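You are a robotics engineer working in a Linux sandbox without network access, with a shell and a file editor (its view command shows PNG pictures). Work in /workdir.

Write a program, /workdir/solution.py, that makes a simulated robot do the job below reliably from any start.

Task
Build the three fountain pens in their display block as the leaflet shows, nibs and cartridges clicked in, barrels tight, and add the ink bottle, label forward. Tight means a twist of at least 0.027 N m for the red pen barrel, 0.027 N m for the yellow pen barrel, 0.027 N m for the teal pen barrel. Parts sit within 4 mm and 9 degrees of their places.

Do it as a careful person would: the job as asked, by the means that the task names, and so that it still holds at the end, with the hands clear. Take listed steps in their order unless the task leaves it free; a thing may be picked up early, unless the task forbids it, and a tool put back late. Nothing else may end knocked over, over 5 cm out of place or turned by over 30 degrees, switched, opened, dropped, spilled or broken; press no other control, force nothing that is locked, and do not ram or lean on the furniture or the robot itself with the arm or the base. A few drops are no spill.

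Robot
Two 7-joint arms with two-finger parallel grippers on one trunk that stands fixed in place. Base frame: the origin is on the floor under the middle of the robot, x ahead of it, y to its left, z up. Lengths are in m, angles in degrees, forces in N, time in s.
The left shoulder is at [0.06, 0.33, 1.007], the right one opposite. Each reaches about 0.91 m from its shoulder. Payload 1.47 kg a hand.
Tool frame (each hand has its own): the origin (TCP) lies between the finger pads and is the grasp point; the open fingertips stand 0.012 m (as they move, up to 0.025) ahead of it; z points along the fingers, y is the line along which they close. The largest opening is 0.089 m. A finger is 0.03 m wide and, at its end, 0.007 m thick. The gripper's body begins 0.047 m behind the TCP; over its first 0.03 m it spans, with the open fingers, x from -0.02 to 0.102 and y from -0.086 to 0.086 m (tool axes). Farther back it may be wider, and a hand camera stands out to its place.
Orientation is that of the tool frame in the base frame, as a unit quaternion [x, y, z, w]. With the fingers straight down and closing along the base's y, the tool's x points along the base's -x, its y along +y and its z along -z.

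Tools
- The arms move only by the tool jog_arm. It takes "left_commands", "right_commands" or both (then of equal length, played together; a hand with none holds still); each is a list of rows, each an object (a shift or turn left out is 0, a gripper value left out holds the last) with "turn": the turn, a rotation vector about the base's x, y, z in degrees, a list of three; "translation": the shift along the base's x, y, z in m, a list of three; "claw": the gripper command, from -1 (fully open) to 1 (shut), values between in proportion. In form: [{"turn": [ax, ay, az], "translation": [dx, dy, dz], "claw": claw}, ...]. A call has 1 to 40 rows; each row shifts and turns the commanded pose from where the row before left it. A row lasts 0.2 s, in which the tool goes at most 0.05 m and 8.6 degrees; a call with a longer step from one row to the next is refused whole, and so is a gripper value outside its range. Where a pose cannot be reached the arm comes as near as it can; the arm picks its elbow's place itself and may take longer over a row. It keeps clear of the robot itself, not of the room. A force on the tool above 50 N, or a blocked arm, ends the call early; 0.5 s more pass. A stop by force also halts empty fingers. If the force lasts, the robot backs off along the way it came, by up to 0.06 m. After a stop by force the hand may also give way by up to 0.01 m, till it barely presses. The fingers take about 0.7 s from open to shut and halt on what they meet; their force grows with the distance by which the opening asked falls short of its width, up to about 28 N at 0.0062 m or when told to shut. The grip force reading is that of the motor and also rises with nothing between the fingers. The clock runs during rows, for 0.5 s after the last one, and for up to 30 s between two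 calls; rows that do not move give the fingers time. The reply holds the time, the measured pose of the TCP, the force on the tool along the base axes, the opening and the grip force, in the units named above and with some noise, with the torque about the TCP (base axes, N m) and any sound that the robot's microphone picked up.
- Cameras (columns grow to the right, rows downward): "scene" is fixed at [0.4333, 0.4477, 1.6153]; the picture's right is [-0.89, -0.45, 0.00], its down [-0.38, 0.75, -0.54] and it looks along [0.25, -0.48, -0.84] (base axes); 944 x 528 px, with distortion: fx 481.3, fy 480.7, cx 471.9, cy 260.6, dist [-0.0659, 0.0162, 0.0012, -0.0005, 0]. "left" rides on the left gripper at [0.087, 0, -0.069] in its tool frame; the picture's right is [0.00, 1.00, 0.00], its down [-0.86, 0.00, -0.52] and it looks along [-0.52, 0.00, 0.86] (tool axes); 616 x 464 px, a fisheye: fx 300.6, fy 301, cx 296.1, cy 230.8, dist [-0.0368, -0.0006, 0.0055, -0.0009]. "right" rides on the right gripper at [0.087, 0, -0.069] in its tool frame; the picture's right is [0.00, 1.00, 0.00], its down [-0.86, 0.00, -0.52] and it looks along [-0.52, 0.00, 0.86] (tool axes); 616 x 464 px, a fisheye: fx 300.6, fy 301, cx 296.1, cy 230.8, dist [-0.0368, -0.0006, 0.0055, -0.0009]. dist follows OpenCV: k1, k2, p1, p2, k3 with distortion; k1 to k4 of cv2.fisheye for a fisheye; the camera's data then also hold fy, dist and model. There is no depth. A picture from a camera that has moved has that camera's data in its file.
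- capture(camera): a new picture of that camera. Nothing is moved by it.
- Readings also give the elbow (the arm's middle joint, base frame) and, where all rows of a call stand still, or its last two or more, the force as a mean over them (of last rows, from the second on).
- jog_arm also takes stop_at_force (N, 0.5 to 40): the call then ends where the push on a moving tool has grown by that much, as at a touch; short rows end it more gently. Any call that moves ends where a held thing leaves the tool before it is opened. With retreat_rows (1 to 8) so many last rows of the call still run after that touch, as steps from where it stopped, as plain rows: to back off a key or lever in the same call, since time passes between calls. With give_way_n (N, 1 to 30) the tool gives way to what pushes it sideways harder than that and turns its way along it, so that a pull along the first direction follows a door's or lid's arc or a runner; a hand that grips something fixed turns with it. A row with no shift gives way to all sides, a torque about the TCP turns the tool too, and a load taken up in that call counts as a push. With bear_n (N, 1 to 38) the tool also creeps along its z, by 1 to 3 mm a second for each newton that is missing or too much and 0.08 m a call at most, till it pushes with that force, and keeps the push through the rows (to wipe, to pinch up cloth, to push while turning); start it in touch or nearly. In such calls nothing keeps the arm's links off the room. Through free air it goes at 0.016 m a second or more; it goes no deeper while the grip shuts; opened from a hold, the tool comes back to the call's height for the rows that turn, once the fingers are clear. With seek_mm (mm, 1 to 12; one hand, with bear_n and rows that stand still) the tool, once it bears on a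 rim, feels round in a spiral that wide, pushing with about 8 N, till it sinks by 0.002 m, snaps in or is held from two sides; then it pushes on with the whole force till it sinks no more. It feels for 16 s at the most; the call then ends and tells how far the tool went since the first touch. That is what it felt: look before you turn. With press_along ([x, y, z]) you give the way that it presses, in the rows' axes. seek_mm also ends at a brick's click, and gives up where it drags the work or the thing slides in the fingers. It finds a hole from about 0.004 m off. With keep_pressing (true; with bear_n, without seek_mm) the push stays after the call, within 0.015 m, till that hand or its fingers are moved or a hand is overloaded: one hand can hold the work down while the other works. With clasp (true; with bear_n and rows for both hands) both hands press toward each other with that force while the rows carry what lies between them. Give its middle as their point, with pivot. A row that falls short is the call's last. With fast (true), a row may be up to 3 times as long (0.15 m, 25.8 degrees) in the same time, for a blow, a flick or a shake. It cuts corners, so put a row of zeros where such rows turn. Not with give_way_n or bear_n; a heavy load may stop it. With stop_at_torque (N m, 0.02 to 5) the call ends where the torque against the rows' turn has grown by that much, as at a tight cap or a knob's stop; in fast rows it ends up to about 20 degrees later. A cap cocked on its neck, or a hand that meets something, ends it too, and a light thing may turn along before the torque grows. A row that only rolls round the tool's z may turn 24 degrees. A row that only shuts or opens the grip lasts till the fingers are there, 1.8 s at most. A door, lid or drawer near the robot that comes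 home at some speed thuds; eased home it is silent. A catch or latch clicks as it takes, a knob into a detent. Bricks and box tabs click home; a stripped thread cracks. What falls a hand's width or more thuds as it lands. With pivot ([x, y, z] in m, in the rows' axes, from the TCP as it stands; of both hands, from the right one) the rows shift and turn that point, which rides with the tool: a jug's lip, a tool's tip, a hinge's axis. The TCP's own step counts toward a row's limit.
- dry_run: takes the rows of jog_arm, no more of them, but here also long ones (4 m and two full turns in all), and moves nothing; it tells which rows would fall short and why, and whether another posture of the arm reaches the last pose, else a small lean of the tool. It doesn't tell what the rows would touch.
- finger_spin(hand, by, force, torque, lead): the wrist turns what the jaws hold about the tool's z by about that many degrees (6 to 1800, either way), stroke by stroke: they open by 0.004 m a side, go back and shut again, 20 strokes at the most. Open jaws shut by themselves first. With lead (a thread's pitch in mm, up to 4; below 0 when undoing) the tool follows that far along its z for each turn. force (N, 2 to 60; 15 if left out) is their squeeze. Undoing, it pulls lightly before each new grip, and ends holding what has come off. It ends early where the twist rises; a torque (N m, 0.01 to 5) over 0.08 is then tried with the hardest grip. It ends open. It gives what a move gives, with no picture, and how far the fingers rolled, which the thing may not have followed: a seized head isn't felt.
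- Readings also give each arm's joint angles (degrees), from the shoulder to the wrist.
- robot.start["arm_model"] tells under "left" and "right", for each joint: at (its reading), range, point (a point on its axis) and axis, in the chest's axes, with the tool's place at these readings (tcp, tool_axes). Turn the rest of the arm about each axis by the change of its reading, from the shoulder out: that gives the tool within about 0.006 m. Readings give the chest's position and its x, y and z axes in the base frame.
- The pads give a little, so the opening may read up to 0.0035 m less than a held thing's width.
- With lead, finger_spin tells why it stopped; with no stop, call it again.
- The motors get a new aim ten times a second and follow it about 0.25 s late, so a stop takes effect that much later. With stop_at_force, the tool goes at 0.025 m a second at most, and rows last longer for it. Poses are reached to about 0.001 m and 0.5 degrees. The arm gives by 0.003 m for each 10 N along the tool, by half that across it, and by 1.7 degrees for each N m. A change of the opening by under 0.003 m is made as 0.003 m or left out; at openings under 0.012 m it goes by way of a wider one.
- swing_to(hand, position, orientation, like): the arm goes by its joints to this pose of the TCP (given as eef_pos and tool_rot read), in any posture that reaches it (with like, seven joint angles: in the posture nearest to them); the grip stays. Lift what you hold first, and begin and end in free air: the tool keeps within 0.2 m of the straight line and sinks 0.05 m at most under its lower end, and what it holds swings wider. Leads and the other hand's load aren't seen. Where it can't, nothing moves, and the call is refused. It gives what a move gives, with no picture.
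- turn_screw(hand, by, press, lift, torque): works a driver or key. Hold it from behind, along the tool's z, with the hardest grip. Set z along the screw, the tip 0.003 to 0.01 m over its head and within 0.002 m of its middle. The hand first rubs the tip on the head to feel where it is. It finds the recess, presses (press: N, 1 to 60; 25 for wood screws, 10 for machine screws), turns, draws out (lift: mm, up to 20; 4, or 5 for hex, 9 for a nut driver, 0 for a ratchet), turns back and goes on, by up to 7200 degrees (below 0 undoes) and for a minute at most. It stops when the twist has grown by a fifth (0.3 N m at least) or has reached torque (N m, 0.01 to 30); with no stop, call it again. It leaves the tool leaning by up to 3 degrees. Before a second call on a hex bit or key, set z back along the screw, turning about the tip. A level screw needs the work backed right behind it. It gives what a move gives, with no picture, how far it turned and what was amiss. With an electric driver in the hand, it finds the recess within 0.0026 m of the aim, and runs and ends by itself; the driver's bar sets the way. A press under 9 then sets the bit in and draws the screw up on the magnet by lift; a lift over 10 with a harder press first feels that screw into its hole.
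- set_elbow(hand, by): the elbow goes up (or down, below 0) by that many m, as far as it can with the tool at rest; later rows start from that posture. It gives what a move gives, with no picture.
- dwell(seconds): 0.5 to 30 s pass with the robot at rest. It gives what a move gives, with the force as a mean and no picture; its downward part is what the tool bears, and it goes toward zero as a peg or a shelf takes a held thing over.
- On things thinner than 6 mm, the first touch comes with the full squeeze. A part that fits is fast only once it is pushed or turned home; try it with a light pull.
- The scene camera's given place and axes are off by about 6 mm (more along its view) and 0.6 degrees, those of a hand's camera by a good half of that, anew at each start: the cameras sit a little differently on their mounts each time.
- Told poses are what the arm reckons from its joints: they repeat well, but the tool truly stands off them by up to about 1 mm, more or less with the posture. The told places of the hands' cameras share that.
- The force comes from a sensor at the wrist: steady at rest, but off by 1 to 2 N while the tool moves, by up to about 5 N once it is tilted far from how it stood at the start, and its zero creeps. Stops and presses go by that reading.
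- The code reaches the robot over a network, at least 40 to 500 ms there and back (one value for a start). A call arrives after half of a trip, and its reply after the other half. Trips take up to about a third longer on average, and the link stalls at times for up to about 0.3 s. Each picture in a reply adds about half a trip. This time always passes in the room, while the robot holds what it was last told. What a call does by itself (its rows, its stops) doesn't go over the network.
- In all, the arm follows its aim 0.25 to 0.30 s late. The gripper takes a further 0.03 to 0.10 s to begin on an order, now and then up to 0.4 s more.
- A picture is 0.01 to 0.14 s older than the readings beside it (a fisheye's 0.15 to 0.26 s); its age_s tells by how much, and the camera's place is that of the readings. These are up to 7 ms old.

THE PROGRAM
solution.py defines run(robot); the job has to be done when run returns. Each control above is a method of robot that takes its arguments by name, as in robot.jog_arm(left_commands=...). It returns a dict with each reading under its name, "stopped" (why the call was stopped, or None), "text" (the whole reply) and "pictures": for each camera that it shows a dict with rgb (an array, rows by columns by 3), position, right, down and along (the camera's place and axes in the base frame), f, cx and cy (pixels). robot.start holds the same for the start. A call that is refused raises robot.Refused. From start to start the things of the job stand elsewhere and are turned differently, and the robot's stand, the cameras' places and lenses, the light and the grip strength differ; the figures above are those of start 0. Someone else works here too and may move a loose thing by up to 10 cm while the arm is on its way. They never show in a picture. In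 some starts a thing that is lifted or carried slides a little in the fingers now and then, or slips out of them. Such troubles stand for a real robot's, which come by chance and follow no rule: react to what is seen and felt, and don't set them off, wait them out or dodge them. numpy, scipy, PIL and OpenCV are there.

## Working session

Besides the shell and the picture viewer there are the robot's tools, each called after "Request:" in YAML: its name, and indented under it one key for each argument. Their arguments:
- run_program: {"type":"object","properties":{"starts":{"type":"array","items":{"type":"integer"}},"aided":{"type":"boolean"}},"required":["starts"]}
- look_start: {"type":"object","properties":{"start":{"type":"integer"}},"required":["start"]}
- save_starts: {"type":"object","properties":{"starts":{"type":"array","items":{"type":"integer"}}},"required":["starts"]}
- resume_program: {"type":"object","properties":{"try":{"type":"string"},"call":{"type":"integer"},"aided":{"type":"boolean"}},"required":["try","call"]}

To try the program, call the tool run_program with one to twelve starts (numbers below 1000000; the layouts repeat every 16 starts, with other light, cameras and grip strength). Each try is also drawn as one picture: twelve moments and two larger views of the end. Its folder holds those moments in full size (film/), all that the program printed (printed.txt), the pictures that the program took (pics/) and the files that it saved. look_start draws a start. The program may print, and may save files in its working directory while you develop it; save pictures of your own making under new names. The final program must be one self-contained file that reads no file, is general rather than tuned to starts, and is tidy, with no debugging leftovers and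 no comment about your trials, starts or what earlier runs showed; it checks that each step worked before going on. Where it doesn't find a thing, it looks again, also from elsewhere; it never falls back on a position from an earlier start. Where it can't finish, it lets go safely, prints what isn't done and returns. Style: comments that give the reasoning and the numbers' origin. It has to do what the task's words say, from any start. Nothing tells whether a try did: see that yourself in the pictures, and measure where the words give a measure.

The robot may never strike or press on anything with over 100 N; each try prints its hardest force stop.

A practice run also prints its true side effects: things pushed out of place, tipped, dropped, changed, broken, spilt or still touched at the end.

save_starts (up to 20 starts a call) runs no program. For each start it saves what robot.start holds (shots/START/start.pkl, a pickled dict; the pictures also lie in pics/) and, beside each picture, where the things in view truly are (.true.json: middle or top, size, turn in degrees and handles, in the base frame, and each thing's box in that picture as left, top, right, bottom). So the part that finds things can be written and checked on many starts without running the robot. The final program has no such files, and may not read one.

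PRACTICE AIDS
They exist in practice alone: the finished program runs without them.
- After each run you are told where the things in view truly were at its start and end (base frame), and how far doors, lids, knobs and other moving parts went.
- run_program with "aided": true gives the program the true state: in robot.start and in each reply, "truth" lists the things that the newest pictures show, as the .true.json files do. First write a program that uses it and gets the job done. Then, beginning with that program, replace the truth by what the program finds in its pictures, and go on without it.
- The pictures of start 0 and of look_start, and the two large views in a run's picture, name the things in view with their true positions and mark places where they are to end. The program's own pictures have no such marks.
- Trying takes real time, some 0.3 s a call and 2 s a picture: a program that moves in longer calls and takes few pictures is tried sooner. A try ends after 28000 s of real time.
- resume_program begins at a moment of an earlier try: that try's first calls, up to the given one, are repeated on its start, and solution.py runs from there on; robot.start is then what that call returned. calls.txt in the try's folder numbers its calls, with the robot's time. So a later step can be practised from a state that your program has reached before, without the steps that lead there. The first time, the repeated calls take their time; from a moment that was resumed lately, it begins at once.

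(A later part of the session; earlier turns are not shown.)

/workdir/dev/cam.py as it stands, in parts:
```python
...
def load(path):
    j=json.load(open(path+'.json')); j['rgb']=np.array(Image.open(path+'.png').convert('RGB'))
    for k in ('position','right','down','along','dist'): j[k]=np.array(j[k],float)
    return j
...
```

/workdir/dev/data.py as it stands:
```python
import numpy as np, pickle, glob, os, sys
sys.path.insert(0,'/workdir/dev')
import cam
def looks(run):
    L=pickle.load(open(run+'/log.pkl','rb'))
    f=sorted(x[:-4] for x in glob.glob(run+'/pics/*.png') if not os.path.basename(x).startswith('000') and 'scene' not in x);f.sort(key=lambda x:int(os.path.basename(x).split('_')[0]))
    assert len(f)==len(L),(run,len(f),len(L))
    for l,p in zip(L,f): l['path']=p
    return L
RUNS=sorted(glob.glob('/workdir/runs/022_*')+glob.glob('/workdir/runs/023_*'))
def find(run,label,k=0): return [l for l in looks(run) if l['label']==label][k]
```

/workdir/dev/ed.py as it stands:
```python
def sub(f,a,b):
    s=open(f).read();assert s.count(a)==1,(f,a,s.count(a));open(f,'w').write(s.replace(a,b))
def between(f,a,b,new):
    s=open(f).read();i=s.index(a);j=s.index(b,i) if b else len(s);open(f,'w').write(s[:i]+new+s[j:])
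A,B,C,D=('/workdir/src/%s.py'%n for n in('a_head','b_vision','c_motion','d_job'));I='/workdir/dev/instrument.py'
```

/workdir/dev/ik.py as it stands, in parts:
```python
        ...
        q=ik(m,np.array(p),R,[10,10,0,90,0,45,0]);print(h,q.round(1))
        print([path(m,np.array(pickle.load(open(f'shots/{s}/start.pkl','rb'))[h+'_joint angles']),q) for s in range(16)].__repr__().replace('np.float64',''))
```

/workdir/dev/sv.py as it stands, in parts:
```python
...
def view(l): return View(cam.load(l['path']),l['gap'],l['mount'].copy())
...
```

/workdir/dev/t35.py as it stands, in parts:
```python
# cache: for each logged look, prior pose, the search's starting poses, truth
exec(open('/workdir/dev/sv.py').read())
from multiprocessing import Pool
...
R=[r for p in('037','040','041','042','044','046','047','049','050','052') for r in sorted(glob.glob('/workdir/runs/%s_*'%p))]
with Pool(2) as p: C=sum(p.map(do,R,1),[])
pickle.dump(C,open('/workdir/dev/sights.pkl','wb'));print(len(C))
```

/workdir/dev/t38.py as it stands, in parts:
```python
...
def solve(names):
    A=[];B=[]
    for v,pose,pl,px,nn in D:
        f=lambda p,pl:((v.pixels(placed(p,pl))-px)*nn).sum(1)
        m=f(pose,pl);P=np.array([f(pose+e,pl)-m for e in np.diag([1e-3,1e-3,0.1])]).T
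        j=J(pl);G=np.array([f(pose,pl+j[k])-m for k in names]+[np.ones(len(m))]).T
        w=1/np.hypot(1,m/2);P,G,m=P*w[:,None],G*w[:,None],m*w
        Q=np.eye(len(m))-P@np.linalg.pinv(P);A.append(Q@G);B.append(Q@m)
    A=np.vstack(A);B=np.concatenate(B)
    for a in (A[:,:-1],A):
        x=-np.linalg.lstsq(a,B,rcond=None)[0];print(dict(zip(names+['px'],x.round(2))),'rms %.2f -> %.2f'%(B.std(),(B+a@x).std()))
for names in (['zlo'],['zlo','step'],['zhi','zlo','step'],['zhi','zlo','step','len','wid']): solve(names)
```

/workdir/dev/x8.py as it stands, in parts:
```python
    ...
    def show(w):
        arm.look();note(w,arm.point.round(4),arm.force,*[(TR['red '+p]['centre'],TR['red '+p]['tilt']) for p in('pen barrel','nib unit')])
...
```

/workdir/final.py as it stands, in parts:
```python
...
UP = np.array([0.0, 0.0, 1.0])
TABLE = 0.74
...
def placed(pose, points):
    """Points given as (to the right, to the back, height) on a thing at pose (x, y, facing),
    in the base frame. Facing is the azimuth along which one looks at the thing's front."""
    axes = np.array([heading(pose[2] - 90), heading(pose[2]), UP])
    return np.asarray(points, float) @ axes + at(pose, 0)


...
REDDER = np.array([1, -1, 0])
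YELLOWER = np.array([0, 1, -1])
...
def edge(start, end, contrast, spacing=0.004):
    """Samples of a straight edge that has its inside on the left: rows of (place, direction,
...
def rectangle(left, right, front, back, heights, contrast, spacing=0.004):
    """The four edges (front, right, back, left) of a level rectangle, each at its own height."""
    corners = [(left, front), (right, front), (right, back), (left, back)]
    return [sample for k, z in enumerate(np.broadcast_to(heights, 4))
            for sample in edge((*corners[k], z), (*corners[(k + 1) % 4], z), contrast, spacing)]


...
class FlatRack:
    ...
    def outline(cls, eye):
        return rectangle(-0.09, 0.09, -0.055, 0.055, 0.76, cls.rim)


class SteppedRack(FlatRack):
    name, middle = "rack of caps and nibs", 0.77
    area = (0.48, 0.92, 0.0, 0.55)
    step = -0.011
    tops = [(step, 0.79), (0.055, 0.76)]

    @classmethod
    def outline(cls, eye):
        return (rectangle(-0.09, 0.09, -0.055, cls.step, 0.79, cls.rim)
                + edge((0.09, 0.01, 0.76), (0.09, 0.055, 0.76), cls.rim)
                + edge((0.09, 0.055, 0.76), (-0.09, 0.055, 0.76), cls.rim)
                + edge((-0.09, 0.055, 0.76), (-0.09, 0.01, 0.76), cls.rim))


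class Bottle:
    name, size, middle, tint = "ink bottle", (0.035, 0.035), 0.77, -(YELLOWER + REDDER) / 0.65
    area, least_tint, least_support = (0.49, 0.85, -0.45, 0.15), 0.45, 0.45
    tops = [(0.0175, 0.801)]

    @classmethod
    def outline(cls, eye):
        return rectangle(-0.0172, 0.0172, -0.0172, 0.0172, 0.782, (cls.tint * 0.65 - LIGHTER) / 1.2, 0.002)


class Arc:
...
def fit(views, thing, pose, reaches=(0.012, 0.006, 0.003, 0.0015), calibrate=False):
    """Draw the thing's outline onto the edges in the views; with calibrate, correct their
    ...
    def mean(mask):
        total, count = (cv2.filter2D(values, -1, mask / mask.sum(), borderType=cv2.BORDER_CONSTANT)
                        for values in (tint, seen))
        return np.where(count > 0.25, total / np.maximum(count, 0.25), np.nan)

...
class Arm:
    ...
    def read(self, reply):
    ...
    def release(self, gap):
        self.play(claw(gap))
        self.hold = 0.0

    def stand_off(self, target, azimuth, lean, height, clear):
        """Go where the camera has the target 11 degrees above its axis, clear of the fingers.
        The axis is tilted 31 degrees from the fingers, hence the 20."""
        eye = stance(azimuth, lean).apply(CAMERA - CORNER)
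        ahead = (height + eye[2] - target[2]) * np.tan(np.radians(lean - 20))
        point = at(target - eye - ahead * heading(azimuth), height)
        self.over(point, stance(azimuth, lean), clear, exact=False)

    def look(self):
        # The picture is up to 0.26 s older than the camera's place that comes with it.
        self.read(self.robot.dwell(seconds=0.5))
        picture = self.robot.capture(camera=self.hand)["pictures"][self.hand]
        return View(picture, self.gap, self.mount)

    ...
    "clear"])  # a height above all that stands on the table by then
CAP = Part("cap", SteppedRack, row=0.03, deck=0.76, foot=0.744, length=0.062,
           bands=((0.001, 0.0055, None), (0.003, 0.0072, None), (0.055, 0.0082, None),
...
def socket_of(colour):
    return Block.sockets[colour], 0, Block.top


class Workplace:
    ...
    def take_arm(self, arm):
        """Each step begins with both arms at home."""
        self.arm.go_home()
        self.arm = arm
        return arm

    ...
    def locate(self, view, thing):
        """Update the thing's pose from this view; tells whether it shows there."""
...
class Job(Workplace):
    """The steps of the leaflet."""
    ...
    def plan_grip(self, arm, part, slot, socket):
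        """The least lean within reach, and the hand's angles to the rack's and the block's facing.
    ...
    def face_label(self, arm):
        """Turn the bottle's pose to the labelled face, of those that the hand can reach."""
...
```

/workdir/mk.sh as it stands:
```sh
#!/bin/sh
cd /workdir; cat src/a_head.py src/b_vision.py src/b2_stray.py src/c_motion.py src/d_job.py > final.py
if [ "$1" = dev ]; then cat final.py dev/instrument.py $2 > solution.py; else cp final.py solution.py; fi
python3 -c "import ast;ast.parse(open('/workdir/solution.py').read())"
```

View /tmp/a.png

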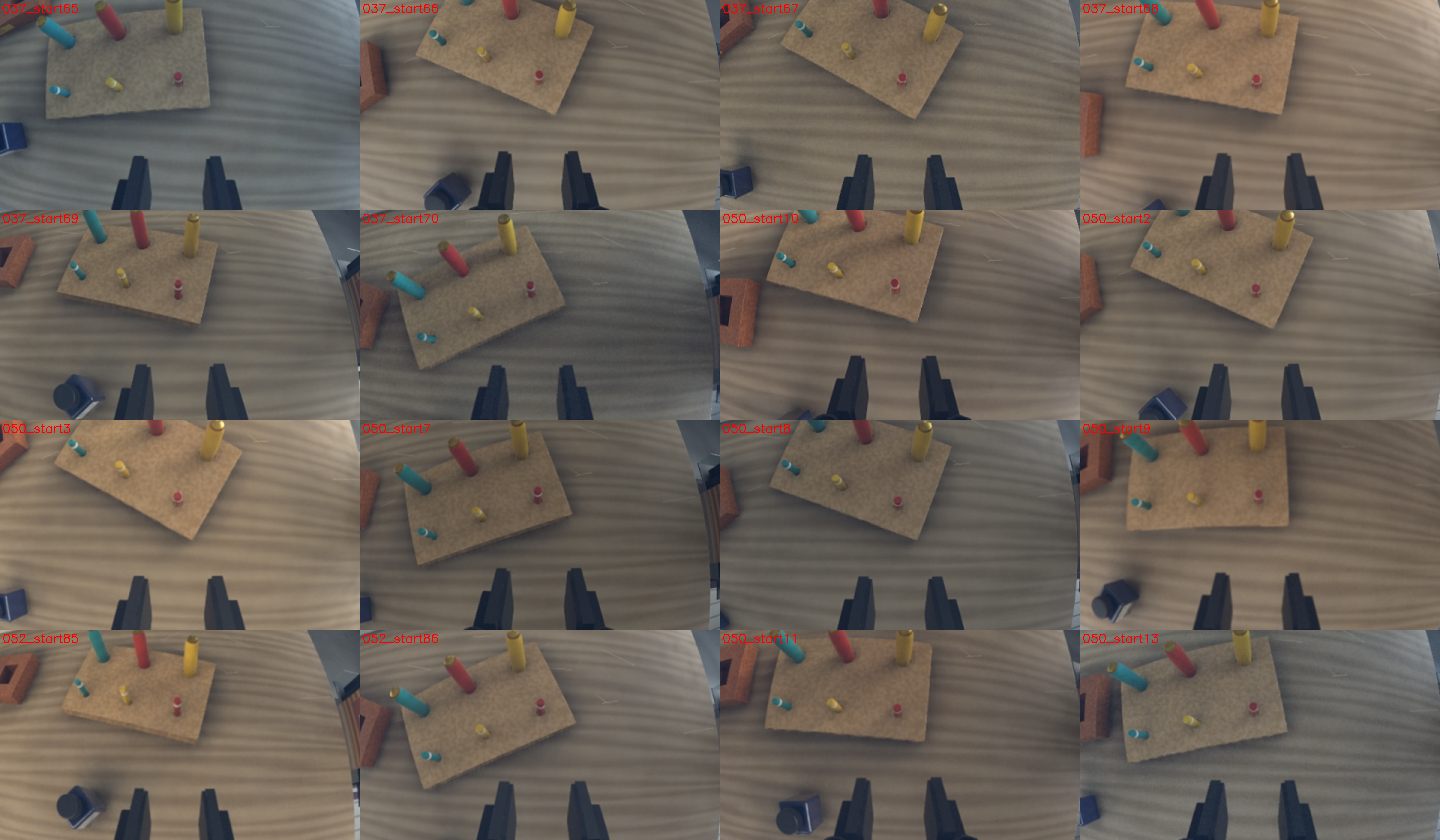

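```bash
cd /workdir; python3 - <<'E'
exec(open('dev/ed.py').read())
between(B,"class SteppedRack(FlatRack):","class Bottle:",'''class SteppedRack(FlatRack):
    name, middle = "rack of caps and nibs", 0.77
    area = (0.48, 0.92, 0.0, 0.55)
    step, low = -0.0115, 0.763
    tops = [(step, 0.79), (0.055, low)]

    @classmethod
    def outline(cls, eye):
        return (rectangle(-0.09, 0.09, -0.055, cls.step, 0.79, cls.rim)
                + edge((0.09, 0.01, cls.low), (0.09, 0.055, cls.low), cls.rim)
                + edge((0.09, 0.055, cls.low), (-0.09, 0.055, cls.low), cls.rim)
                + edge((-0.09, 0.055, cls.low), (-0.09, 0.01, cls.low), cls.rim))


''')
sub(D,'row=0.03, deck=0.76, foot=0.744','row=0.03, deck=0.763, foot=0.744')
E
cat > dev/x11.py <<'E'
# looks only
def _fetch(self,part,colour):
    arm, slot = self.take_arm(self.owners[part.rack]), self.slots[part, colour]
    pick, place, lean = self.plan_grip(arm, part, slot, socket_of(colour))
    arm.release(0.03)
    arm.stand_off(placed(self.poses[part.rack],slot), self.poses[part.rack][2] + pick, lean, 0.85, 0.86)
    fetch_sight(self,arm,part.rack)
def fetch_sight(self,arm,thing): self.locate(arm.look(),thing)
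Job.add_part=_fetch
def _bottle(self):
    arm=self.take_arm(self.right);arm.release(0.06);self.find(arm,Bottle);self.face_label(arm)
Job.add_bottle=_bottle
Job.inspect=lambda s:None
E
./mk.sh dev dev/x11.py
```

```text
(no output)
```

Request:
run_program:
  starts: [1001,1002,1003,1004,1005,1006,1007,1013,1014,1029,1030,1045]
  aided: true

```text
start 1001: the program ran to its end; ended at 162 s after 121 calls; force stops 0; side effects: none; picture: runs/053_start1001/film.png
truly, at the start (base frame, m): pen display block middle [0.723, 0.003, 0.756], turned -78.0 degrees; red pen cap middle [0.71, 0.292, 0.775], turned -104.0 degrees; yellow pen cap middle [0.695, 0.233, 0.775], turned -104.0 degrees; teal pen cap middle [0.724, 0.35, 0.775], turned -104.0 degrees; square ink bottle middle [0.562, -0.156, 0.77], turned -38.0 degrees; red nib unit middle [0.635, 0.248, 0.785], turned -104.0 degrees; red ink cartridge middle [0.675, -0.321, 0.769], turned -88.0 degrees; red pen barrel middle [0.733, -0.258, 0.785], turned -88.0 degrees; yellow nib unit middle [0.664, 0.365, 0.785], turned -104.0 degrees; yellow ink cartridge middle [0.673, -0.261, 0.769], turned -88.0 degrees; yellow pen barrel middle [0.735, -0.318, 0.785], turned -88.0 degrees; teal nib unit middle [0.65, 0.306, 0.785], turned -104.0 degrees; teal ink cartridge middle [0.671, -0.201, 0.769], turned -88.0 degrees; teal pen barrel middle [0.731, -0.198, 0.785], turned -88.0 degrees; pack of birthday cards middle [0.566, -0.87, 0.95], turned -90.0 degrees; pack of birthday cards middle [0.7, -0.737, 1.197], turned -180.0 degrees
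truly, at the end (base frame, m): pen display block middle [0.723, 0.003, 0.756], turned -78.0 degrees; red pen cap middle [0.71, 0.292, 0.775], turned -104.0 degrees; yellow pen cap middle [0.695, 0.233, 0.775], turned -104.0 degrees; teal pen cap middle [0.724, 0.35, 0.775], turned -104.0 degrees; square ink bottle middle [0.562, -0.156, 0.77], turned -38.0 degrees; red nib unit middle [0.635, 0.248, 0.785], turned -104.0 degrees; red ink cartridge middle [0.675, -0.321, 0.769], turned -88.0 degrees; red pen barrel middle [0.733, -0.258, 0.785], turned -88.0 degrees; yellow nib unit middle [0.664, 0.365, 0.785], turned -104.0 degrees; yellow ink cartridge middle [0.673, -0.261, 0.769], turned -88.0 degrees; yellow pen barrel middle [0.735, -0.318, 0.785], turned -88.0 degrees; teal nib unit middle [0.65, 0.306, 0.785], turned -104.0 degrees; teal ink cartridge middle [0.671, -0.201, 0.769], turned -88.0 degrees; teal pen barrel middle [0.731, -0.198, 0.785], turned -88.0 degrees; pen parts rack middle [0.682, 0.299, 0.765], turned -104.0 degrees; pen parts rack middle [0.703, -0.26, 0.75], turned -88.0 degrees
 Done.

start 1002: the program ran to its end; ended at 165 s after 122 calls; force stops 0; side effects: none; picture: runs/053_start1002/film.png
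truly, at the start (base frame, m): pen display block middle [0.696, -0.012, 0.756], turned -97.0 degrees; red pen cap middle [0.646, 0.237, 0.775], turned -87.0 degrees; yellow pen cap middle [0.649, 0.177, 0.775], turned -87.0 degrees; teal pen cap middle [0.642, 0.296, 0.775], turned -87.0 degrees; square ink bottle middle [0.55, -0.202, 0.77], turned -77.0 degrees; red nib unit middle [0.588, 0.173, 0.785], turned -87.0 degrees; red ink cartridge middle [0.706, -0.311, 0.769], turned -105.0 degrees; red pen barrel middle [0.779, -0.269, 0.785], turned -105.0 degrees; yellow nib unit middle [0.58, 0.293, 0.785], turned -87.0 degrees; yellow ink cartridge middle [0.721, -0.254, 0.769], turned -105.0 degrees; yellow pen barrel middle [0.764, -0.327, 0.785], turned -105.0 degrees; teal nib unit middle [0.584, 0.233, 0.785], turned -87.0 degrees; teal ink cartridge middle [0.737, -0.196, 0.769], turned -105.0 degrees; teal pen barrel middle [0.795, -0.211, 0.785], turned -105.0 degrees; pack of birthday cards middle [0.566, -0.87, 0.95], turned -90.0 degrees; pack of birthday cards middle [0.7, -0.737, 0.95], turned 180.0 degrees
truly, at the end (base frame, m): pen display block middle [0.696, -0.012, 0.756], turned -97.0 degrees; red pen cap middle [0.646, 0.237, 0.775], turned -87.0 degrees; yellow pen cap middle [0.649, 0.177, 0.775], turned -87.0 degrees; teal pen cap middle [0.642, 0.296, 0.775], turned -87.0 degrees; square ink bottle middle [0.55, -0.202, 0.77], turned -77.0 degrees; red nib unit middle [0.588, 0.173, 0.785], turned -87.0 degrees; red ink cartridge middle [0.706, -0.311, 0.769], turned -105.0 degrees; red pen barrel middle [0.779, -0.269, 0.785], turned -105.0 degrees; yellow nib unit middle [0.58, 0.293, 0.785], turned -87.0 degrees; yellow ink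 cartridge middle [0.721, -0.254, 0.769], turned -105.0 degrees; yellow pen barrel middle [0.764, -0.327, 0.785], turned -105.0 degrees; teal nib unit middle [0.584, 0.233, 0.785], turned -87.0 degrees; teal ink cartridge middle [0.737, -0.196, 0.769], turned -105.0 degrees; teal pen barrel middle [0.795, -0.211, 0.785], turned -105.0 degrees; pen parts rack middle [0.617, 0.235, 0.765], turned -87.0 degrees; pen parts rack middle [0.75, -0.261, 0.75], turned -105.0 degrees
 Done.

start 1003: the program ran to its end; ended at 176 s after 118 calls; force stops 0; side effects: none; picture: runs/053_start1003/film.png
truly, at the start (base frame, m): pen display block middle [0.749, -0.017, 0.756], turned -93.0 degrees; red pen cap middle [0.742, 0.247, 0.775], turned -74.0 degrees; yellow pen cap middle [0.759, 0.189, 0.775], turned -74.0 degrees; teal pen cap middle [0.725, 0.304, 0.775], turned -74.0 degrees; square ink bottle middle [0.572, -0.232, 0.77], turned -86.0 degrees; red nib unit middle [0.7, 0.172, 0.785], turned -74.0 degrees; red ink cartridge middle [0.675, -0.335, 0.769], turned -96.0 degrees; red pen barrel middle [0.741, -0.282, 0.785], turned -96.0 degrees; yellow nib unit middle [0.666, 0.287, 0.785], turned -74.0 degrees; yellow ink cartridge middle [0.681, -0.275, 0.769], turned -96.0 degrees; yellow pen barrel middle [0.734, -0.342, 0.785], turned -96.0 degrees; teal nib unit middle [0.683, 0.229, 0.785], turned -74.0 degrees; teal ink cartridge middle [0.688, -0.216, 0.769], turned -96.0 degrees; teal pen barrel middle [0.747, -0.222, 0.785], turned -96.0 degrees
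truly, at the end (base frame, m): pen display block middle [0.749, -0.017, 0.756], turned -93.0 degrees; red pen cap middle [0.742, 0.247, 0.775], turned -74.0 degrees; yellow pen cap middle [0.759, 0.189, 0.775], turned -74.0 degrees; teal pen cap middle [0.725, 0.304, 0.775], turned -74.0 degrees; square ink bottle middle [0.572, -0.232, 0.77], turned -86.0 degrees; red nib unit middle [0.7, 0.172, 0.785], turned -74.0 degrees; red ink cartridge middle [0.675, -0.335, 0.769], turned -96.0 degrees; red pen barrel middle [0.741, -0.282, 0.785], turned -96.0 degrees; yellow nib unit middle [0.666, 0.287, 0.785], turned -74.0 degrees; yellow ink cartridge middle [0.681, -0.275, 0.769], turned -96.0 degrees; yellow pen barrel middle [0.734, -0.342, 0.785], turned -96.0 degrees; teal nib unit middle [0.683, 0.229, 0.785], turned -74.0 degrees; teal ink cartridge middle [0.688, -0.216, 0.769], turned -96.0 degrees; teal pen barrel middle [0.747, -0.222, 0.785], turned -96.0 degrees; pen parts rack middle [0.714, 0.238, 0.765], turned -74.0 degrees; pen parts rack middle [0.711, -0.279, 0.75], turned -96.0 degrees
 Done.

start 1004: the program ran to its end; ended at 172 s after 116 calls; force stops 0; side effects: none; picture: runs/053_start1004/film.png
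truly, at the start (base frame, m): pen display block middle [0.699, -0.007, 0.756], turned -64.0 degrees; red pen cap middle [0.765, 0.283, 0.775], turned -89.0 degrees; yellow pen cap middle [0.765, 0.223, 0.775], turned -89.0 degrees; teal pen cap middle [0.764, 0.343, 0.775], turned -89.0 degrees; square ink bottle middle [0.574, -0.195, 0.77], turned -64.0 degrees; red nib unit middle [0.704, 0.223, 0.785], turned -89.0 degrees; red ink cartridge middle [0.664, -0.343, 0.769], turned -103.0 degrees; red pen barrel middle [0.736, -0.299, 0.785], turned -103.0 degrees; yellow nib unit middle [0.702, 0.343, 0.785], turned -89.0 degrees; yellow ink cartridge middle [0.677, -0.285, 0.769], turned -103.0 degrees; yellow pen barrel middle [0.722, -0.357, 0.785], turned -103.0 degrees; teal nib unit middle [0.703, 0.283, 0.785], turned -89.0 degrees; teal ink cartridge middle [0.691, -0.227, 0.769], turned -103.0 degrees; teal pen barrel middle [0.749, -0.24, 0.785], turned -103.0 degrees; pen parts rack middle [0.706, -0.292, 0.75], turned -103.0 degrees; pen parts rack middle [0.736, 0.283, 0.765], turned -89.0 degrees
truly, at the end (base frame, m): pen display block middle [0.699, -0.007, 0.756], turned -64.0 degrees; red pen cap middle [0.765, 0.283, 0.775], turned -89.0 degrees; yellow pen cap middle [0.765, 0.223, 0.775], turned -89.0 degrees; teal pen cap middle [0.764, 0.343, 0.775], turned -89.0 degrees; square ink bottle middle [0.574, -0.195, 0.77], turned -64.0 degrees; red nib unit middle [0.704, 0.223, 0.785], turned -89.0 degrees; red ink cartridge middle [0.664, -0.343, 0.769], turned -103.0 degrees; red pen barrel middle [0.736, -0.299, 0.785], turned -103.0 degrees; yellow nib unit middle [0.702, 0.343, 0.785], turned -89.0 degrees; yellow ink cartridge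 middle [0.677, -0.285, 0.769], turned -103.0 degrees; yellow pen barrel middle [0.722, -0.357, 0.785], turned -103.0 degrees; teal nib unit middle [0.703, 0.283, 0.785], turned -89.0 degrees; teal ink cartridge middle [0.691, -0.227, 0.769], turned -103.0 degrees; teal pen barrel middle [0.749, -0.24, 0.785], turned -103.0 degrees; pen parts rack middle [0.706, -0.292, 0.75], turned -103.0 degrees; pen parts rack middle [0.736, 0.283, 0.765], turned -89.0 degrees
 Done.

start 1005: the program ran to its end; ended at 166 s after 128 calls; force stops 0; side effects: none; picture: runs/053_start1005/film.png
truly, at the start (base frame, m): pen display block middle [0.711, -0.015, 0.756], turned -85.0 degrees; red pen cap middle [0.709, 0.289, 0.775], turned -61.0 degrees; yellow pen cap middle [0.738, 0.237, 0.775], turned -61.0 degrees; teal pen cap middle [0.679, 0.342, 0.775], turned -61.0 degrees; square ink bottle middle [0.586, -0.098, 0.77], turned -78.0 degrees; red nib unit middle [0.684, 0.207, 0.785], turned -61.0 degrees; red ink cartridge middle [0.701, -0.328, 0.769], turned -80.0 degrees; red pen barrel middle [0.75, -0.258, 0.785], turned -80.0 degrees; yellow nib unit middle [0.626, 0.312, 0.785], turned -61.0 degrees; yellow ink cartridge middle [0.691, -0.269, 0.769], turned -80.0 degrees; yellow pen barrel middle [0.76, -0.317, 0.785], turned -80.0 degrees; teal nib unit middle [0.655, 0.259, 0.785], turned -61.0 degrees; teal ink cartridge middle [0.68, -0.21, 0.769], turned -80.0 degrees; teal pen barrel middle [0.739, -0.199, 0.785], turned -80.0 degrees; pen parts rack middle [0.72, -0.264, 0.75], turned -80.0 degrees; pack of birthday cards middle [0.7, -0.736, 0.95], turned -180.0 degrees
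truly, at the end (base frame, m): pen display block middle [0.711, -0.015, 0.756], turned -85.0 degrees; red pen cap middle [0.709, 0.289, 0.775], turned -61.0 degrees; yellow pen cap middle [0.738, 0.237, 0.775], turned -61.0 degrees; teal pen cap middle [0.679, 0.342, 0.775], turned -61.0 degrees; square ink bottle middle [0.586, -0.098, 0.77], turned -78.0 degrees; red nib unit middle [0.684, 0.207, 0.785], turned -61.0 degrees; red ink cartridge middle [0.701, -0.328, 0.769], turned -80.0 degrees; red pen barrel middle [0.75, -0.258, 0.785], turned -80.0 degrees; yellow nib unit middle [0.626, 0.312, 0.785], turned -61.0 degrees; yellow ink cartridge middle [0.691, -0.269, 0.769], turned -80.0 degrees; yellow pen barrel middle [0.76, -0.317, 0.785], turned -80.0 degrees; teal nib unit middle [0.655, 0.259, 0.785], turned -61.0 degrees; teal ink cartridge middle [0.68, -0.21, 0.769], turned -80.0 degrees; teal pen barrel middle [0.739, -0.199, 0.785], turned -80.0 degrees; pen parts rack middle [0.684, 0.275, 0.765], turned -61.0 degrees; pen parts rack middle [0.72, -0.264, 0.75], turned -80.0 degrees
 Done.

start 1006: the program ran to its end; ended at 231 s after 122 calls; force stops 0; side effects: none; picture: runs/053_start1006/film.png
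truly, at the start (base frame, m): pen display block middle [0.773, 0.016, 0.756], turned -113.0 degrees; red pen cap middle [0.628, 0.145, 0.775], turned -100.0 degrees; yellow pen cap middle [0.617, 0.086, 0.775], turned -100.0 degrees; teal pen cap middle [0.638, 0.204, 0.775], turned -100.0 degrees; square ink bottle middle [0.548, -0.064, 0.77], turned -80.0 degrees; red nib unit middle [0.557, 0.097, 0.785], turned -100.0 degrees; red ink cartridge middle [0.689, -0.288, 0.769], turned -109.0 degrees; red pen barrel middle [0.765, -0.25, 0.785], turned -109.0 degrees; yellow nib unit middle [0.578, 0.215, 0.785], turned -100.0 degrees; yellow ink cartridge middle [0.708, -0.231, 0.769], turned -109.0 degrees; yellow pen barrel middle [0.746, -0.307, 0.785], turned -109.0 degrees; teal nib unit middle [0.567, 0.156, 0.785], turned -100.0 degrees; teal ink cartridge middle [0.727, -0.174, 0.769], turned -109.0 degrees; teal pen barrel middle [0.784, -0.193, 0.785], turned -109.0 degrees; pen parts rack middle [0.6, 0.15, 0.765], turned -100.0 degrees; pen parts rack middle [0.736, -0.241, 0.75], turned -109.0 degrees
truly, at the end (base frame, m): pen display block middle [0.773, 0.016, 0.756], turned -113.0 degrees; red pen cap middle [0.628, 0.145, 0.775], turned -100.0 degrees; yellow pen cap middle [0.617, 0.086, 0.775], turned -100.0 degrees; teal pen cap middle [0.638, 0.204, 0.775], turned -100.0 degrees; square ink bottle middle [0.548, -0.064, 0.77], turned -80.0 degrees; red nib unit middle [0.557, 0.097, 0.785], turned -100.0 degrees; red ink cartridge middle [0.689, -0.288, 0.769], turned -109.0 degrees; red pen barrel middle [0.765, -0.25, 0.785], turned -109.0 degrees; yellow nib unit middle [0.578, 0.215, 0.785], turned -100.0 degrees; yellow ink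 cartridge middle [0.708, -0.231, 0.769], turned -109.0 degrees; yellow pen barrel middle [0.746, -0.307, 0.785], turned -109.0 degrees; teal nib unit middle [0.567, 0.156, 0.785], turned -100.0 degrees; teal ink cartridge middle [0.727, -0.174, 0.769], turned -109.0 degrees; teal pen barrel middle [0.784, -0.193, 0.785], turned -109.0 degrees; pen parts rack middle [0.6, 0.15, 0.765], turned -100.0 degrees; pen parts rack middle [0.736, -0.241, 0.75], turned -109.0 degrees
 Done.

start 1007: the program ran to its end; ended at 170 s after 115 calls; force stops 0; side effects: none; picture: runs/053_start1007/film.png
truly, at the start (base frame, m): pen display block middle [0.762, -0.009, 0.756], turned -65.0 degrees; red pen cap middle [0.622, 0.197, 0.775], turned -94.0 degrees; yellow pen cap middle [0.618, 0.137, 0.775], turned -94.0 degrees; teal pen cap middle [0.627, 0.256, 0.775], turned -94.0 degrees; square ink bottle middle [0.586, -0.255, 0.77], turned -70.0 degrees; red nib unit middle [0.556, 0.142, 0.785], turned -94.0 degrees; red ink cartridge middle [0.668, -0.308, 0.769], turned -110.0 degrees; red pen barrel middle [0.745, -0.273, 0.785], turned -110.0 degrees; yellow nib unit middle [0.566, 0.261, 0.785], turned -94.0 degrees; yellow ink cartridge middle [0.689, -0.252, 0.769], turned -110.0 degrees; yellow pen barrel middle [0.724, -0.329, 0.785], turned -110.0 degrees; teal nib unit middle [0.561, 0.201, 0.785], turned -94.0 degrees; teal ink cartridge middle [0.71, -0.195, 0.769], turned -110.0 degrees; teal pen barrel middle [0.766, -0.216, 0.785], turned -110.0 degrees; pen parts rack middle [0.594, 0.199, 0.765], turned -94.0 degrees; pack of birthday cards middle [0.566, -0.87, 0.95], turned -90.0 degrees
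truly, at the end (base frame, m): pen display block middle [0.762, -0.009, 0.756], turned -65.0 degrees; red pen cap middle [0.622, 0.197, 0.775], turned -94.0 degrees; yellow pen cap middle [0.618, 0.137, 0.775], turned -94.0 degrees; teal pen cap middle [0.627, 0.256, 0.775], turned -94.0 degrees; square ink bottle middle [0.586, -0.255, 0.77], turned -70.0 degrees; red nib unit middle [0.556, 0.142, 0.785], turned -94.0 degrees; red ink cartridge middle [0.668, -0.308, 0.769], turned -110.0 degrees; red pen barrel middle [0.745, -0.273, 0.785], turned -110.0 degrees; yellow nib unit middle [0.566, 0.261, 0.785], turned -94.0 degrees; yellow ink cartridge middle [0.689, -0.252, 0.769], turned -110.0 degrees; yellow pen barrel middle [0.724, -0.329, 0.785], turned -110.0 degrees; teal nib unit middle [0.561, 0.201, 0.785], turned -94.0 degrees; teal ink cartridge middle [0.71, -0.195, 0.769], turned -110.0 degrees; teal pen barrel middle [0.766, -0.216, 0.785], turned -110.0 degrees; pen parts rack middle [0.594, 0.199, 0.765], turned -94.0 degrees; pen parts rack middle [0.717, -0.262, 0.75], turned -110.0 degrees
 Done.

start 1013: the program ran to its end; ended at 160 s after 116 calls; force stops 0; side effects: none; picture: runs/053_start1013/film.png
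truly, at the start (base frame, m): pen display block middle [0.792, 0.004, 0.756], turned -102.0 degrees; red pen cap middle [0.634, 0.202, 0.775], turned -71.0 degrees; yellow pen cap middle [0.653, 0.145, 0.775], turned -71.0 degrees; teal pen cap middle [0.615, 0.259, 0.775], turned -71.0 degrees; square ink bottle middle [0.575, -0.245, 0.77], turned -49.0 degrees; red nib unit middle [0.595, 0.125, 0.785], turned -71.0 degrees; red ink cartridge middle [0.682, -0.353, 0.769], turned -107.0 degrees; red pen barrel middle [0.756, -0.312, 0.785], turned -107.0 degrees; yellow nib unit middle [0.556, 0.239, 0.785], turned -71.0 degrees; yellow ink cartridge middle [0.699, -0.295, 0.769], turned -107.0 degrees; yellow pen barrel middle [0.739, -0.37, 0.785], turned -107.0 degrees; teal nib unit middle [0.576, 0.182, 0.785], turned -71.0 degrees; teal ink cartridge middle [0.716, -0.238, 0.769], turned -107.0 degrees; teal pen barrel middle [0.773, -0.255, 0.785], turned -107.0 degrees; pen parts rack middle [0.727, -0.304, 0.75], turned -107.0 degrees
truly, at the end (base frame, m): pen display block middle [0.792, 0.004, 0.756], turned -102.0 degrees; red pen cap middle [0.634, 0.202, 0.775], turned -71.0 degrees; yellow pen cap middle [0.653, 0.145, 0.775], turned -71.0 degrees; teal pen cap middle [0.615, 0.259, 0.775], turned -71.0 degrees; square ink bottle middle [0.575, -0.245, 0.77], turned -49.0 degrees; red nib unit middle [0.595, 0.125, 0.785], turned -71.0 degrees; red ink cartridge middle [0.682, -0.353, 0.769], turned -107.0 degrees; red pen barrel middle [0.756, -0.312, 0.785], turned -107.0 degrees; yellow nib unit middle [0.556, 0.239, 0.785], turned -71.0 degrees; yellow ink cartridge middle [0.699, -0.295, 0.769], turned -107.0 degrees; yellow pen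 barrel middle [0.739, -0.37, 0.785], turned -107.0 degrees; teal nib unit middle [0.576, 0.182, 0.785], turned -71.0 degrees; teal ink cartridge middle [0.716, -0.238, 0.769], turned -107.0 degrees; teal pen barrel middle [0.773, -0.255, 0.785], turned -107.0 degrees; pen parts rack middle [0.607, 0.193, 0.765], turned -71.0 degrees; pen parts rack middle [0.727, -0.304, 0.75], turned -107.0 degrees
 Done.

start 1014: the program ran to its end; ended at 160 s after 116 calls; force stops 0; side effects: none; picture: runs/053_start1014/film.png
truly, at the start (base frame, m): pen display block middle [0.767, -0.022, 0.756], turned -113.0 degrees; red pen cap middle [0.685, 0.245, 0.775], turned -91.0 degrees; yellow pen cap middle [0.684, 0.185, 0.775], turned -91.0 degrees; teal pen cap middle [0.686, 0.305, 0.775], turned -91.0 degrees; square ink bottle middle [0.57, -0.24, 0.77], turned -80.0 degrees; red nib unit middle [0.622, 0.186, 0.785], turned -91.0 degrees; red ink cartridge middle [0.735, -0.347, 0.769], turned -68.0 degrees; red pen barrel middle [0.768, -0.268, 0.785], turned -68.0 degrees; yellow nib unit middle [0.624, 0.306, 0.785], turned -91.0 degrees; yellow ink cartridge middle [0.712, -0.291, 0.769], turned -68.0 degrees; yellow pen barrel middle [0.79, -0.324, 0.785], turned -68.0 degrees; teal nib unit middle [0.623, 0.246, 0.785], turned -91.0 degrees; teal ink cartridge middle [0.69, -0.235, 0.769], turned -68.0 degrees; teal pen barrel middle [0.745, -0.213, 0.785], turned -68.0 degrees
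truly, at the end (base frame, m): pen display block middle [0.767, -0.022, 0.756], turned -113.0 degrees; red pen cap middle [0.685, 0.245, 0.775], turned -91.0 degrees; yellow pen cap middle [0.684, 0.185, 0.775], turned -91.0 degrees; teal pen cap middle [0.686, 0.305, 0.775], turned -91.0 degrees; square ink bottle middle [0.57, -0.24, 0.77], turned -80.0 degrees; red nib unit middle [0.622, 0.186, 0.785], turned -91.0 degrees; red ink cartridge middle [0.735, -0.347, 0.769], turned -68.0 degrees; red pen barrel middle [0.768, -0.268, 0.785], turned -68.0 degrees; yellow nib unit middle [0.624, 0.306, 0.785], turned -91.0 degrees; yellow ink cartridge middle [0.712, -0.291, 0.769], turned -68.0 degrees; yellow pen barrel middle [0.79, -0.324, 0.785], turned -68.0 degrees; teal nib unit middle [0.623, 0.246, 0.785], turned -91.0 degrees; teal ink cartridge middle [0.69, -0.235, 0.769], turned -68.0 degrees; teal pen barrel middle [0.745, -0.213, 0.785], turned -68.0 degrees; pen parts rack middle [0.656, 0.246, 0.765], turned -91.0 degrees; pen parts rack middle [0.74, -0.28, 0.75], turned -68.0 degrees
 Done.

start 1029: the program ran to its end; ended at 165 s after 116 calls; force stops 0; side effects: none; picture: runs/053_start1029/film.png
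truly, at the start (base frame, m): pen display block middle [0.792, 0.004, 0.756], turned -102.0 degrees; red pen cap middle [0.634, 0.202, 0.775], turned -71.0 degrees; yellow pen cap middle [0.653, 0.145, 0.775], turned -71.0 degrees; teal pen cap middle [0.615, 0.259, 0.775], turned -71.0 degrees; square ink bottle middle [0.575, -0.245, 0.77], turned -49.0 degrees; red nib unit middle [0.595, 0.125, 0.785], turned -71.0 degrees; red ink cartridge middle [0.682, -0.353, 0.769], turned -107.0 degrees; red pen barrel middle [0.756, -0.312, 0.785], turned -107.0 degrees; yellow nib unit middle [0.556, 0.239, 0.785], turned -71.0 degrees; yellow ink cartridge middle [0.699, -0.295, 0.769], turned -107.0 degrees; yellow pen barrel middle [0.739, -0.37, 0.785], turned -107.0 degrees; teal nib unit middle [0.576, 0.182, 0.785], turned -71.0 degrees; teal ink cartridge middle [0.716, -0.238, 0.769], turned -107.0 degrees; teal pen barrel middle [0.773, -0.255, 0.785], turned -107.0 degrees; pen parts rack middle [0.607, 0.193, 0.765], turned -71.0 degrees
truly, at the end (base frame, m): pen display block middle [0.792, 0.004, 0.756], turned -102.0 degrees; red pen cap middle [0.634, 0.202, 0.775], turned -71.0 degrees; yellow pen cap middle [0.653, 0.145, 0.775], turned -71.0 degrees; teal pen cap middle [0.615, 0.259, 0.775], turned -71.0 degrees; square ink bottle middle [0.575, -0.245, 0.77], turned -49.0 degrees; red nib unit middle [0.595, 0.125, 0.785], turned -71.0 degrees; red ink cartridge middle [0.682, -0.353, 0.769], turned -107.0 degrees; red pen barrel middle [0.756, -0.312, 0.785], turned -107.0 degrees; yellow nib unit middle [0.556, 0.239, 0.785], turned -71.0 degrees; yellow ink cartridge middle [0.699, -0.295, 0.769], turned -107.0 degrees; yellow pen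 barrel middle [0.739, -0.37, 0.785], turned -107.0 degrees; teal nib unit middle [0.576, 0.182, 0.785], turned -71.0 degrees; teal ink cartridge middle [0.716, -0.238, 0.769], turned -107.0 degrees; teal pen barrel middle [0.773, -0.255, 0.785], turned -107.0 degrees; pen parts rack middle [0.607, 0.193, 0.765], turned -71.0 degrees; pen parts rack middle [0.727, -0.304, 0.75], turned -107.0 degrees
 Done.

start 1030: the program ran to its end; ended at 182 s after 123 calls; force stops 0; side effects: none; picture: runs/053_start1030/film.png
truly, at the start (base frame, m): pen display block middle [0.767, -0.022, 0.756], turned -113.0 degrees; red pen cap middle [0.685, 0.245, 0.775], turned -91.0 degrees; yellow pen cap middle [0.684, 0.185, 0.775], turned -91.0 degrees; teal pen cap middle [0.686, 0.305, 0.775], turned -91.0 degrees; square ink bottle middle [0.57, -0.24, 0.77], turned -80.0 degrees; red nib unit middle [0.622, 0.186, 0.785], turned -91.0 degrees; red ink cartridge middle [0.735, -0.347, 0.769], turned -68.0 degrees; red pen barrel middle [0.768, -0.268, 0.785], turned -68.0 degrees; yellow nib unit middle [0.624, 0.306, 0.785], turned -91.0 degrees; yellow ink cartridge middle [0.712, -0.291, 0.769], turned -68.0 degrees; yellow pen barrel middle [0.79, -0.324, 0.785], turned -68.0 degrees; teal nib unit middle [0.623, 0.246, 0.785], turned -91.0 degrees; teal ink cartridge middle [0.69, -0.235, 0.769], turned -68.0 degrees; teal pen barrel middle [0.745, -0.213, 0.785], turned -68.0 degrees
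truly, at the end (base frame, m): pen display block middle [0.767, -0.022, 0.756], turned -113.0 degrees; red pen cap middle [0.685, 0.245, 0.775], turned -91.0 degrees; yellow pen cap middle [0.684, 0.185, 0.775], turned -91.0 degrees; teal pen cap middle [0.686, 0.305, 0.775], turned -91.0 degrees; square ink bottle middle [0.57, -0.24, 0.77], turned -80.0 degrees; red nib unit middle [0.622, 0.186, 0.785], turned -91.0 degrees; red ink cartridge middle [0.735, -0.347, 0.769], turned -68.0 degrees; red pen barrel middle [0.768, -0.268, 0.785], turned -68.0 degrees; yellow nib unit middle [0.624, 0.306, 0.785], turned -91.0 degrees; yellow ink cartridge middle [0.712, -0.291, 0.769], turned -68.0 degrees; yellow pen barrel middle [0.79, -0.324, 0.785], turned -68.0 degrees; teal nib unit middle [0.623, 0.246, 0.785], turned -91.0 degrees; teal ink cartridge middle [0.69, -0.235, 0.769], turned -68.0 degrees; teal pen barrel middle [0.745, -0.213, 0.785], turned -68.0 degrees; pen parts rack middle [0.656, 0.246, 0.765], turned -91.0 degrees; pen parts rack middle [0.74, -0.28, 0.75], turned -68.0 degrees
 Done.

start 1045: the program ran to its end; ended at 183 s after 126 calls; force stops 0; side effects: none; picture: runs/053_start1045/film.png
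truly, at the start (base frame, m): pen display block middle [0.792, 0.004, 0.756], turned -102.0 degrees; red pen cap middle [0.634, 0.202, 0.775], turned -71.0 degrees; yellow pen cap middle [0.653, 0.145, 0.775], turned -71.0 degrees; teal pen cap middle [0.615, 0.259, 0.775], turned -71.0 degrees; square ink bottle middle [0.575, -0.245, 0.77], turned -49.0 degrees; red nib unit middle [0.595, 0.125, 0.785], turned -71.0 degrees; red ink cartridge middle [0.682, -0.353, 0.769], turned -107.0 degrees; red pen barrel middle [0.756, -0.312, 0.785], turned -107.0 degrees; yellow nib unit middle [0.556, 0.239, 0.785], turned -71.0 degrees; yellow ink cartridge middle [0.699, -0.295, 0.769], turned -107.0 degrees; yellow pen barrel middle [0.739, -0.37, 0.785], turned -107.0 degrees; teal nib unit middle [0.576, 0.182, 0.785], turned -71.0 degrees; teal ink cartridge middle [0.716, -0.238, 0.769], turned -107.0 degrees; teal pen barrel middle [0.773, -0.255, 0.785], turned -107.0 degrees; pen parts rack middle [0.607, 0.193, 0.765], turned -71.0 degrees; pack of birthday cards middle [0.566, -0.87, 0.95], turned -90.0 degrees
truly, at the end (base frame, m): pen display block middle [0.792, 0.004, 0.756], turned -102.0 degrees; red pen cap middle [0.634, 0.202, 0.775], turned -71.0 degrees; yellow pen cap middle [0.653, 0.145, 0.775], turned -71.0 degrees; teal pen cap middle [0.615, 0.259, 0.775], turned -71.0 degrees; square ink bottle middle [0.575, -0.245, 0.77], turned -49.0 degrees; red nib unit middle [0.595, 0.125, 0.785], turned -71.0 degrees; red ink cartridge middle [0.682, -0.353, 0.769], turned -107.0 degrees; red pen barrel middle [0.756, -0.312, 0.785], turned -107.0 degrees; yellow nib unit middle [0.556, 0.239, 0.785], turned -71.0 degrees; yellow ink cartridge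 middle [0.699, -0.295, 0.769], turned -107.0 degrees; yellow pen barrel middle [0.739, -0.37, 0.785], turned -107.0 degrees; teal nib unit middle [0.576, 0.182, 0.785], turned -71.0 degrees; teal ink cartridge middle [0.716, -0.238, 0.769], turned -107.0 degrees; teal pen barrel middle [0.773, -0.255, 0.785], turned -107.0 degrees; pen parts rack middle [0.607, 0.193, 0.765], turned -71.0 degrees; pen parts rack middle [0.727, -0.304, 0.75], turned -107.0 degrees
 Done.
```

```bash
cd /workdir; cat > dev/t35c.py <<'E'
src=open('/workdir/dev/t35.py').read().split("R=[r for")[0];exec(src)
C=pickle.load(open('/workdir/dev/sights.pkl','rb'));p=sys.argv[1]
with Pool(2) as q: C=[c for c in C if c['run'][:3]!=p]+sum(q.map(do,sorted(glob.glob('/workdir/runs/%s_*'%p)),1),[])
pickle.dump(C,open('/workdir/dev/sights.pkl','wb'));print(len(C))
E
OMP_NUM_THREADS=1 python3 dev/t35c.py 053 2>&1 | grep -v Warn
cat > dev/t41.py <<'E'
exec(open('/workdir/dev/sv.py').read())
from multiprocessing import Pool
cv2.setNumThreads(1)
C=pickle.load(open('/workdir/dev/sights.pkl','rb'))
C=[c for c in C if c['run'][:3] in('049','050','052','053') and 'sight' in c['label'] and not c['label'].endswith('find') and c['mount'].any() and c['thing']==sys.argv[1]]
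thing=globals()[sys.argv[1]];base=thing.outline
HUE=(2*YELLOWER+REDDER)/0.3
def feet(eye,contrast,least):
    out=[];cs=[(-0.09,-0.055),(0.09,-0.055),(0.09,0.055),(-0.09,0.055)]
    d=[-0.055-eye[1],eye[0]-0.09,eye[1]-0.055,-0.09-eye[0]]
    for k in range(4):
        if d[k]>least: out+=edge((*cs[k],TABLE),(*cs[(k+1)%4],TABLE),contrast)
    return out
VAR={'top':base,'feet':lambda e:base(e)+feet(e,thing.rim,0.03),'feethue':lambda e:base(e)+feet(e,HUE,0.03)}
def one(c):
    v=view(c);R={}
    for name,o in VAR.items():
        thing.outline=staticmethod(o)
        res=[fit([v],thing,s) for s in c['starts']]
        if c['prior'] is not None: res.append(fit([v],thing,c['prior'],(0.006,0.003,0.0015)))
        best=max(res,key=lambda r:r[1]);R[name]=best
        more=[fit([v],thing,best[0]+np.r_[placed((0,0,best[0][2]),(a,b,0))[:2],0],(0.003,0.0015)) for a,b in((0,0.005),(0,-0.005),(0.005,0),(-0.005,0))]
        R[name+'+']=max([best]+more,key=lambda r:r[1])
        R[name+'ref']=fit([v],thing,c['true'],(0.002,0.0015))
        wrong=[s for p,s in res+more if np.hypot(*(p-R[name+'ref'][0])[:2])>0.0025]
        R[name+'margin']=R[name+'ref'][1]-max(wrong+[0])
    return R
with Pool(2) as p: RR=p.map(one,C)
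for name in VAR:
    for k in(name,name+'+',name+'ref'):
        e=np.array([np.hypot(*(R[k][0]-c['true'])[:2])*1000 for R,c in zip(RR,C)]);s=np.array([R[k][1] for R in RR])
        print(k,len(e),'rms %.2f'%np.sqrt((np.minimum(e,4)**2).mean()),'>3:',[(c['run'][4:],c['i'],round(x,1)) for c,x in zip(C,e) if x>3][:6],'sup',np.percentile(s,[0,5,50]).round(2))
    print('   margins',np.sort([R[name+'margin'] for R in RR])[:8].round(2))
E
for t in FlatRack SteppedRack; do echo $t; OMP_NUM_THREADS=1 python3 dev/t41.py $t 2>&1 | grep -v Warn | sed 's/np.float64//g'; done
```

```text
3465
FlatRack
top 197 rms 1.14 >3: [('start85', 13, (5.7)), ('start85', 38, (7.0)), ('start11', 226, (3.1)), ('start1005', 13, (3.7)), ('start1005', 15, (3.7))] sup [0.5  0.67 0.86]
top+ 197 rms 1.01 >3: [('start11', 226, (3.1))] sup [0.51 0.68 0.87]
topref 197 rms 1.01 >3: [('start11', 226, (3.1))] sup [0.5  0.67 0.86]
   margins [0.01 0.08 0.17 0.18 0.23 0.24 0.24 0.24]
feet 197 rms 1.02 >3: [('start11', 226, (3.1))] sup [0.5  0.67 0.85]
feet+ 197 rms 1.02 >3: [('start11', 226, (3.1))] sup [0.51 0.68 0.85]
feetref 197 rms 1.02 >3: [('start11', 226, (3.1))] sup [0.5  0.67 0.85]
   margins [0.17 0.18 0.2  0.2  0.21 0.21 0.23 0.23]
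feethue 197 rms 1.02 >3: [('start11', 226, (3.1))] sup [0.5  0.67 0.85]
feethue+ 197 rms 1.02 >3: [('start11', 226, (3.1))] sup [0.51 0.68 0.85]
feethueref 197 rms 1.02 >3: [('start11', 226, (3.1))] sup [0.5  0.67 0.84]
   margins [0.17 0.18 0.22 0.23 0.24 0.25 0.25 0.25]
SteppedRack
top 213 rms 1.51 >3: [] sup [0.51 0.64 0.81]
top+ 213 rms 1.51 >3: [] sup [0.51 0.64 0.82]
topref 213 rms 1.51 >3: [] sup [0.51 0.64 0.81]
   margins [0.14 0.15 0.16 0.17 0.18 0.18 0.18 0.19]
feet 213 rms 1.49 >3: [] sup [0.51 0.64 0.82]
feet+ 213 rms 1.49 >3: [] sup [0.51 0.64 0.82]
feetref 213 rms 1.49 >3: [] sup [0.51 0.64 0.82]
   margins [0.14 0.15 0.16 0.17 0.18 0.18 0.18 0.19]
feethue 213 rms 1.49 >3: [] sup [0.51 0.64 0.82]
feethue+ 213 rms 1.49 >3: [] sup [0.51 0.64 0.82]
feethueref 213 rms 1.49 >3: [] sup [0.51 0.64 0.82]
   margins [0.14 0.15 0.16 0.17 0.18 0.18 0.18 0.19]
```

```bash
cd /workdir; python3 - <<'E'
exec(open('dev/ed.py').read())
sub(B,'''        return rectangle(-0.09, 0.09, -0.055, 0.055, 0.76, cls.rim)
''','''        return rectangle(-0.09, 0.09, -0.055, 0.055, 0.76, cls.rim) + cls.lower_edges(eye)

    @classmethod
    def lower_edges(cls, eye):
        """Those of the sides that show. Without them, a side lit like the top would pass for top."""
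        return [[place, direction, contrast]
                for place, direction, contrast in rectangle(-0.09, 0.09, -0.055, 0.055, TABLE, cls.rim)
                if (eye - place) @ np.cross(direction, UP) > 0.03]
''')
sub(B,'''        return (rectangle(-0.09, 0.09, -0.055, cls.step, 0.79, cls.rim)
''','''        return (rectangle(-0.09, 0.09, -0.055, cls.step, 0.79, cls.rim) + cls.lower_edges(eye)
''')
E
cat > dev/t42.py <<'E'
exec(open('/workdir/dev/sv.py').read())
from multiprocessing import Pool
cv2.setNumThreads(1)
C=pickle.load(open('/workdir/dev/sights.pkl','rb'))
C=[c for c in C if c['thing']!='Bottle' and c['run'][:3] not in('044','047')]
def one(c):
    v=view(c);thing=globals()[c['thing']]
    res=[fit([v],thing,s) for s in c['starts']]
    if c['prior'] is not None: res.append(fit([v],thing,c['prior'],(0.006,0.003,0.0015)))
    return res
with Pool(2) as p: RR=p.map(one,C,8)
pickle.dump((C,RR),open('/tmp/rr.pkl','wb'))
E
cat > dev/t43.py <<'E'
import pickle,numpy as np
C,RR=pickle.load(open('/tmp/rr.pkl','rb'))
for th in('Block','FlatRack','SteppedRack'):
  for kind in('sight','find'):
    good=[];bad=[];won=[]
    for c,res in zip(C,RR):
        if c['thing']!=th or not c['label'].endswith(kind): continue
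        d=[np.hypot(*(p-c['true'])[:2])+0.002*abs(p[2]-c['true'][2]) for p,s in res];lim=0.012 if c['mount'].any() else 0.02
        g=max([s for (p,s),x in zip(res,d) if x<lim]+[0]);b=max([s for (p,s),x in zip(res,d) if x>=lim]+[0])
        good.append(g);bad.append(b)
        if b>g and b>0.2: won.append((c['run'],c['i'],round(b,2),round(g,2)))
    print(th,kind,len(good),'good',np.percentile(good,[0,1,2,5,10,50]).round(2),'bad',np.sort(bad)[-6:].round(2),'won',len(won),won[:5])
E
time OMP_NUM_THREADS=1 python3 dev/t42.py 2>&1 | grep -v Warn; python3 dev/t43.py | sed 's/np.float64//g'
```

```text
Block sight 674 good [0.52 0.69 0.71 0.74 0.76 0.9 ] bad [0.66 0.66 0.66 0.67 0.68 0.68] won 0 []
Block find 234 good [0.48 0.51 0.56 0.6  0.7  0.92] bad [0.65 0.66 0.66 0.68 0.7  0.7 ] won 0 []
FlatRack sight 405 good [0.2  0.46 0.57 0.67 0.69 0.85] bad [0.61 0.62 0.63 0.63 0.64 0.65] won 0 []
FlatRack find 250 good [0.4  0.44 0.5  0.56 0.65 0.7 ] bad [0.53 0.53 0.53 0.53 0.53 0.55] won 0 []
SteppedRack sight 414 good [0.36 0.5  0.53 0.6  0.66 0.82] bad [0.71 0.71 0.71 0.71 0.72 0.72] won 0 []
SteppedRack find 257 good [0.   0.   0.21 0.39 0.65 0.95] bad [0.72 0.72 0.72 0.72 0.72 0.72] won 2 [('041_start5', 1, (0.27), 0), ('053_start1045', 1, (0.27), 0)]
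real	1m48.596s
user	3m25.537s
sys	0m8.446s
```

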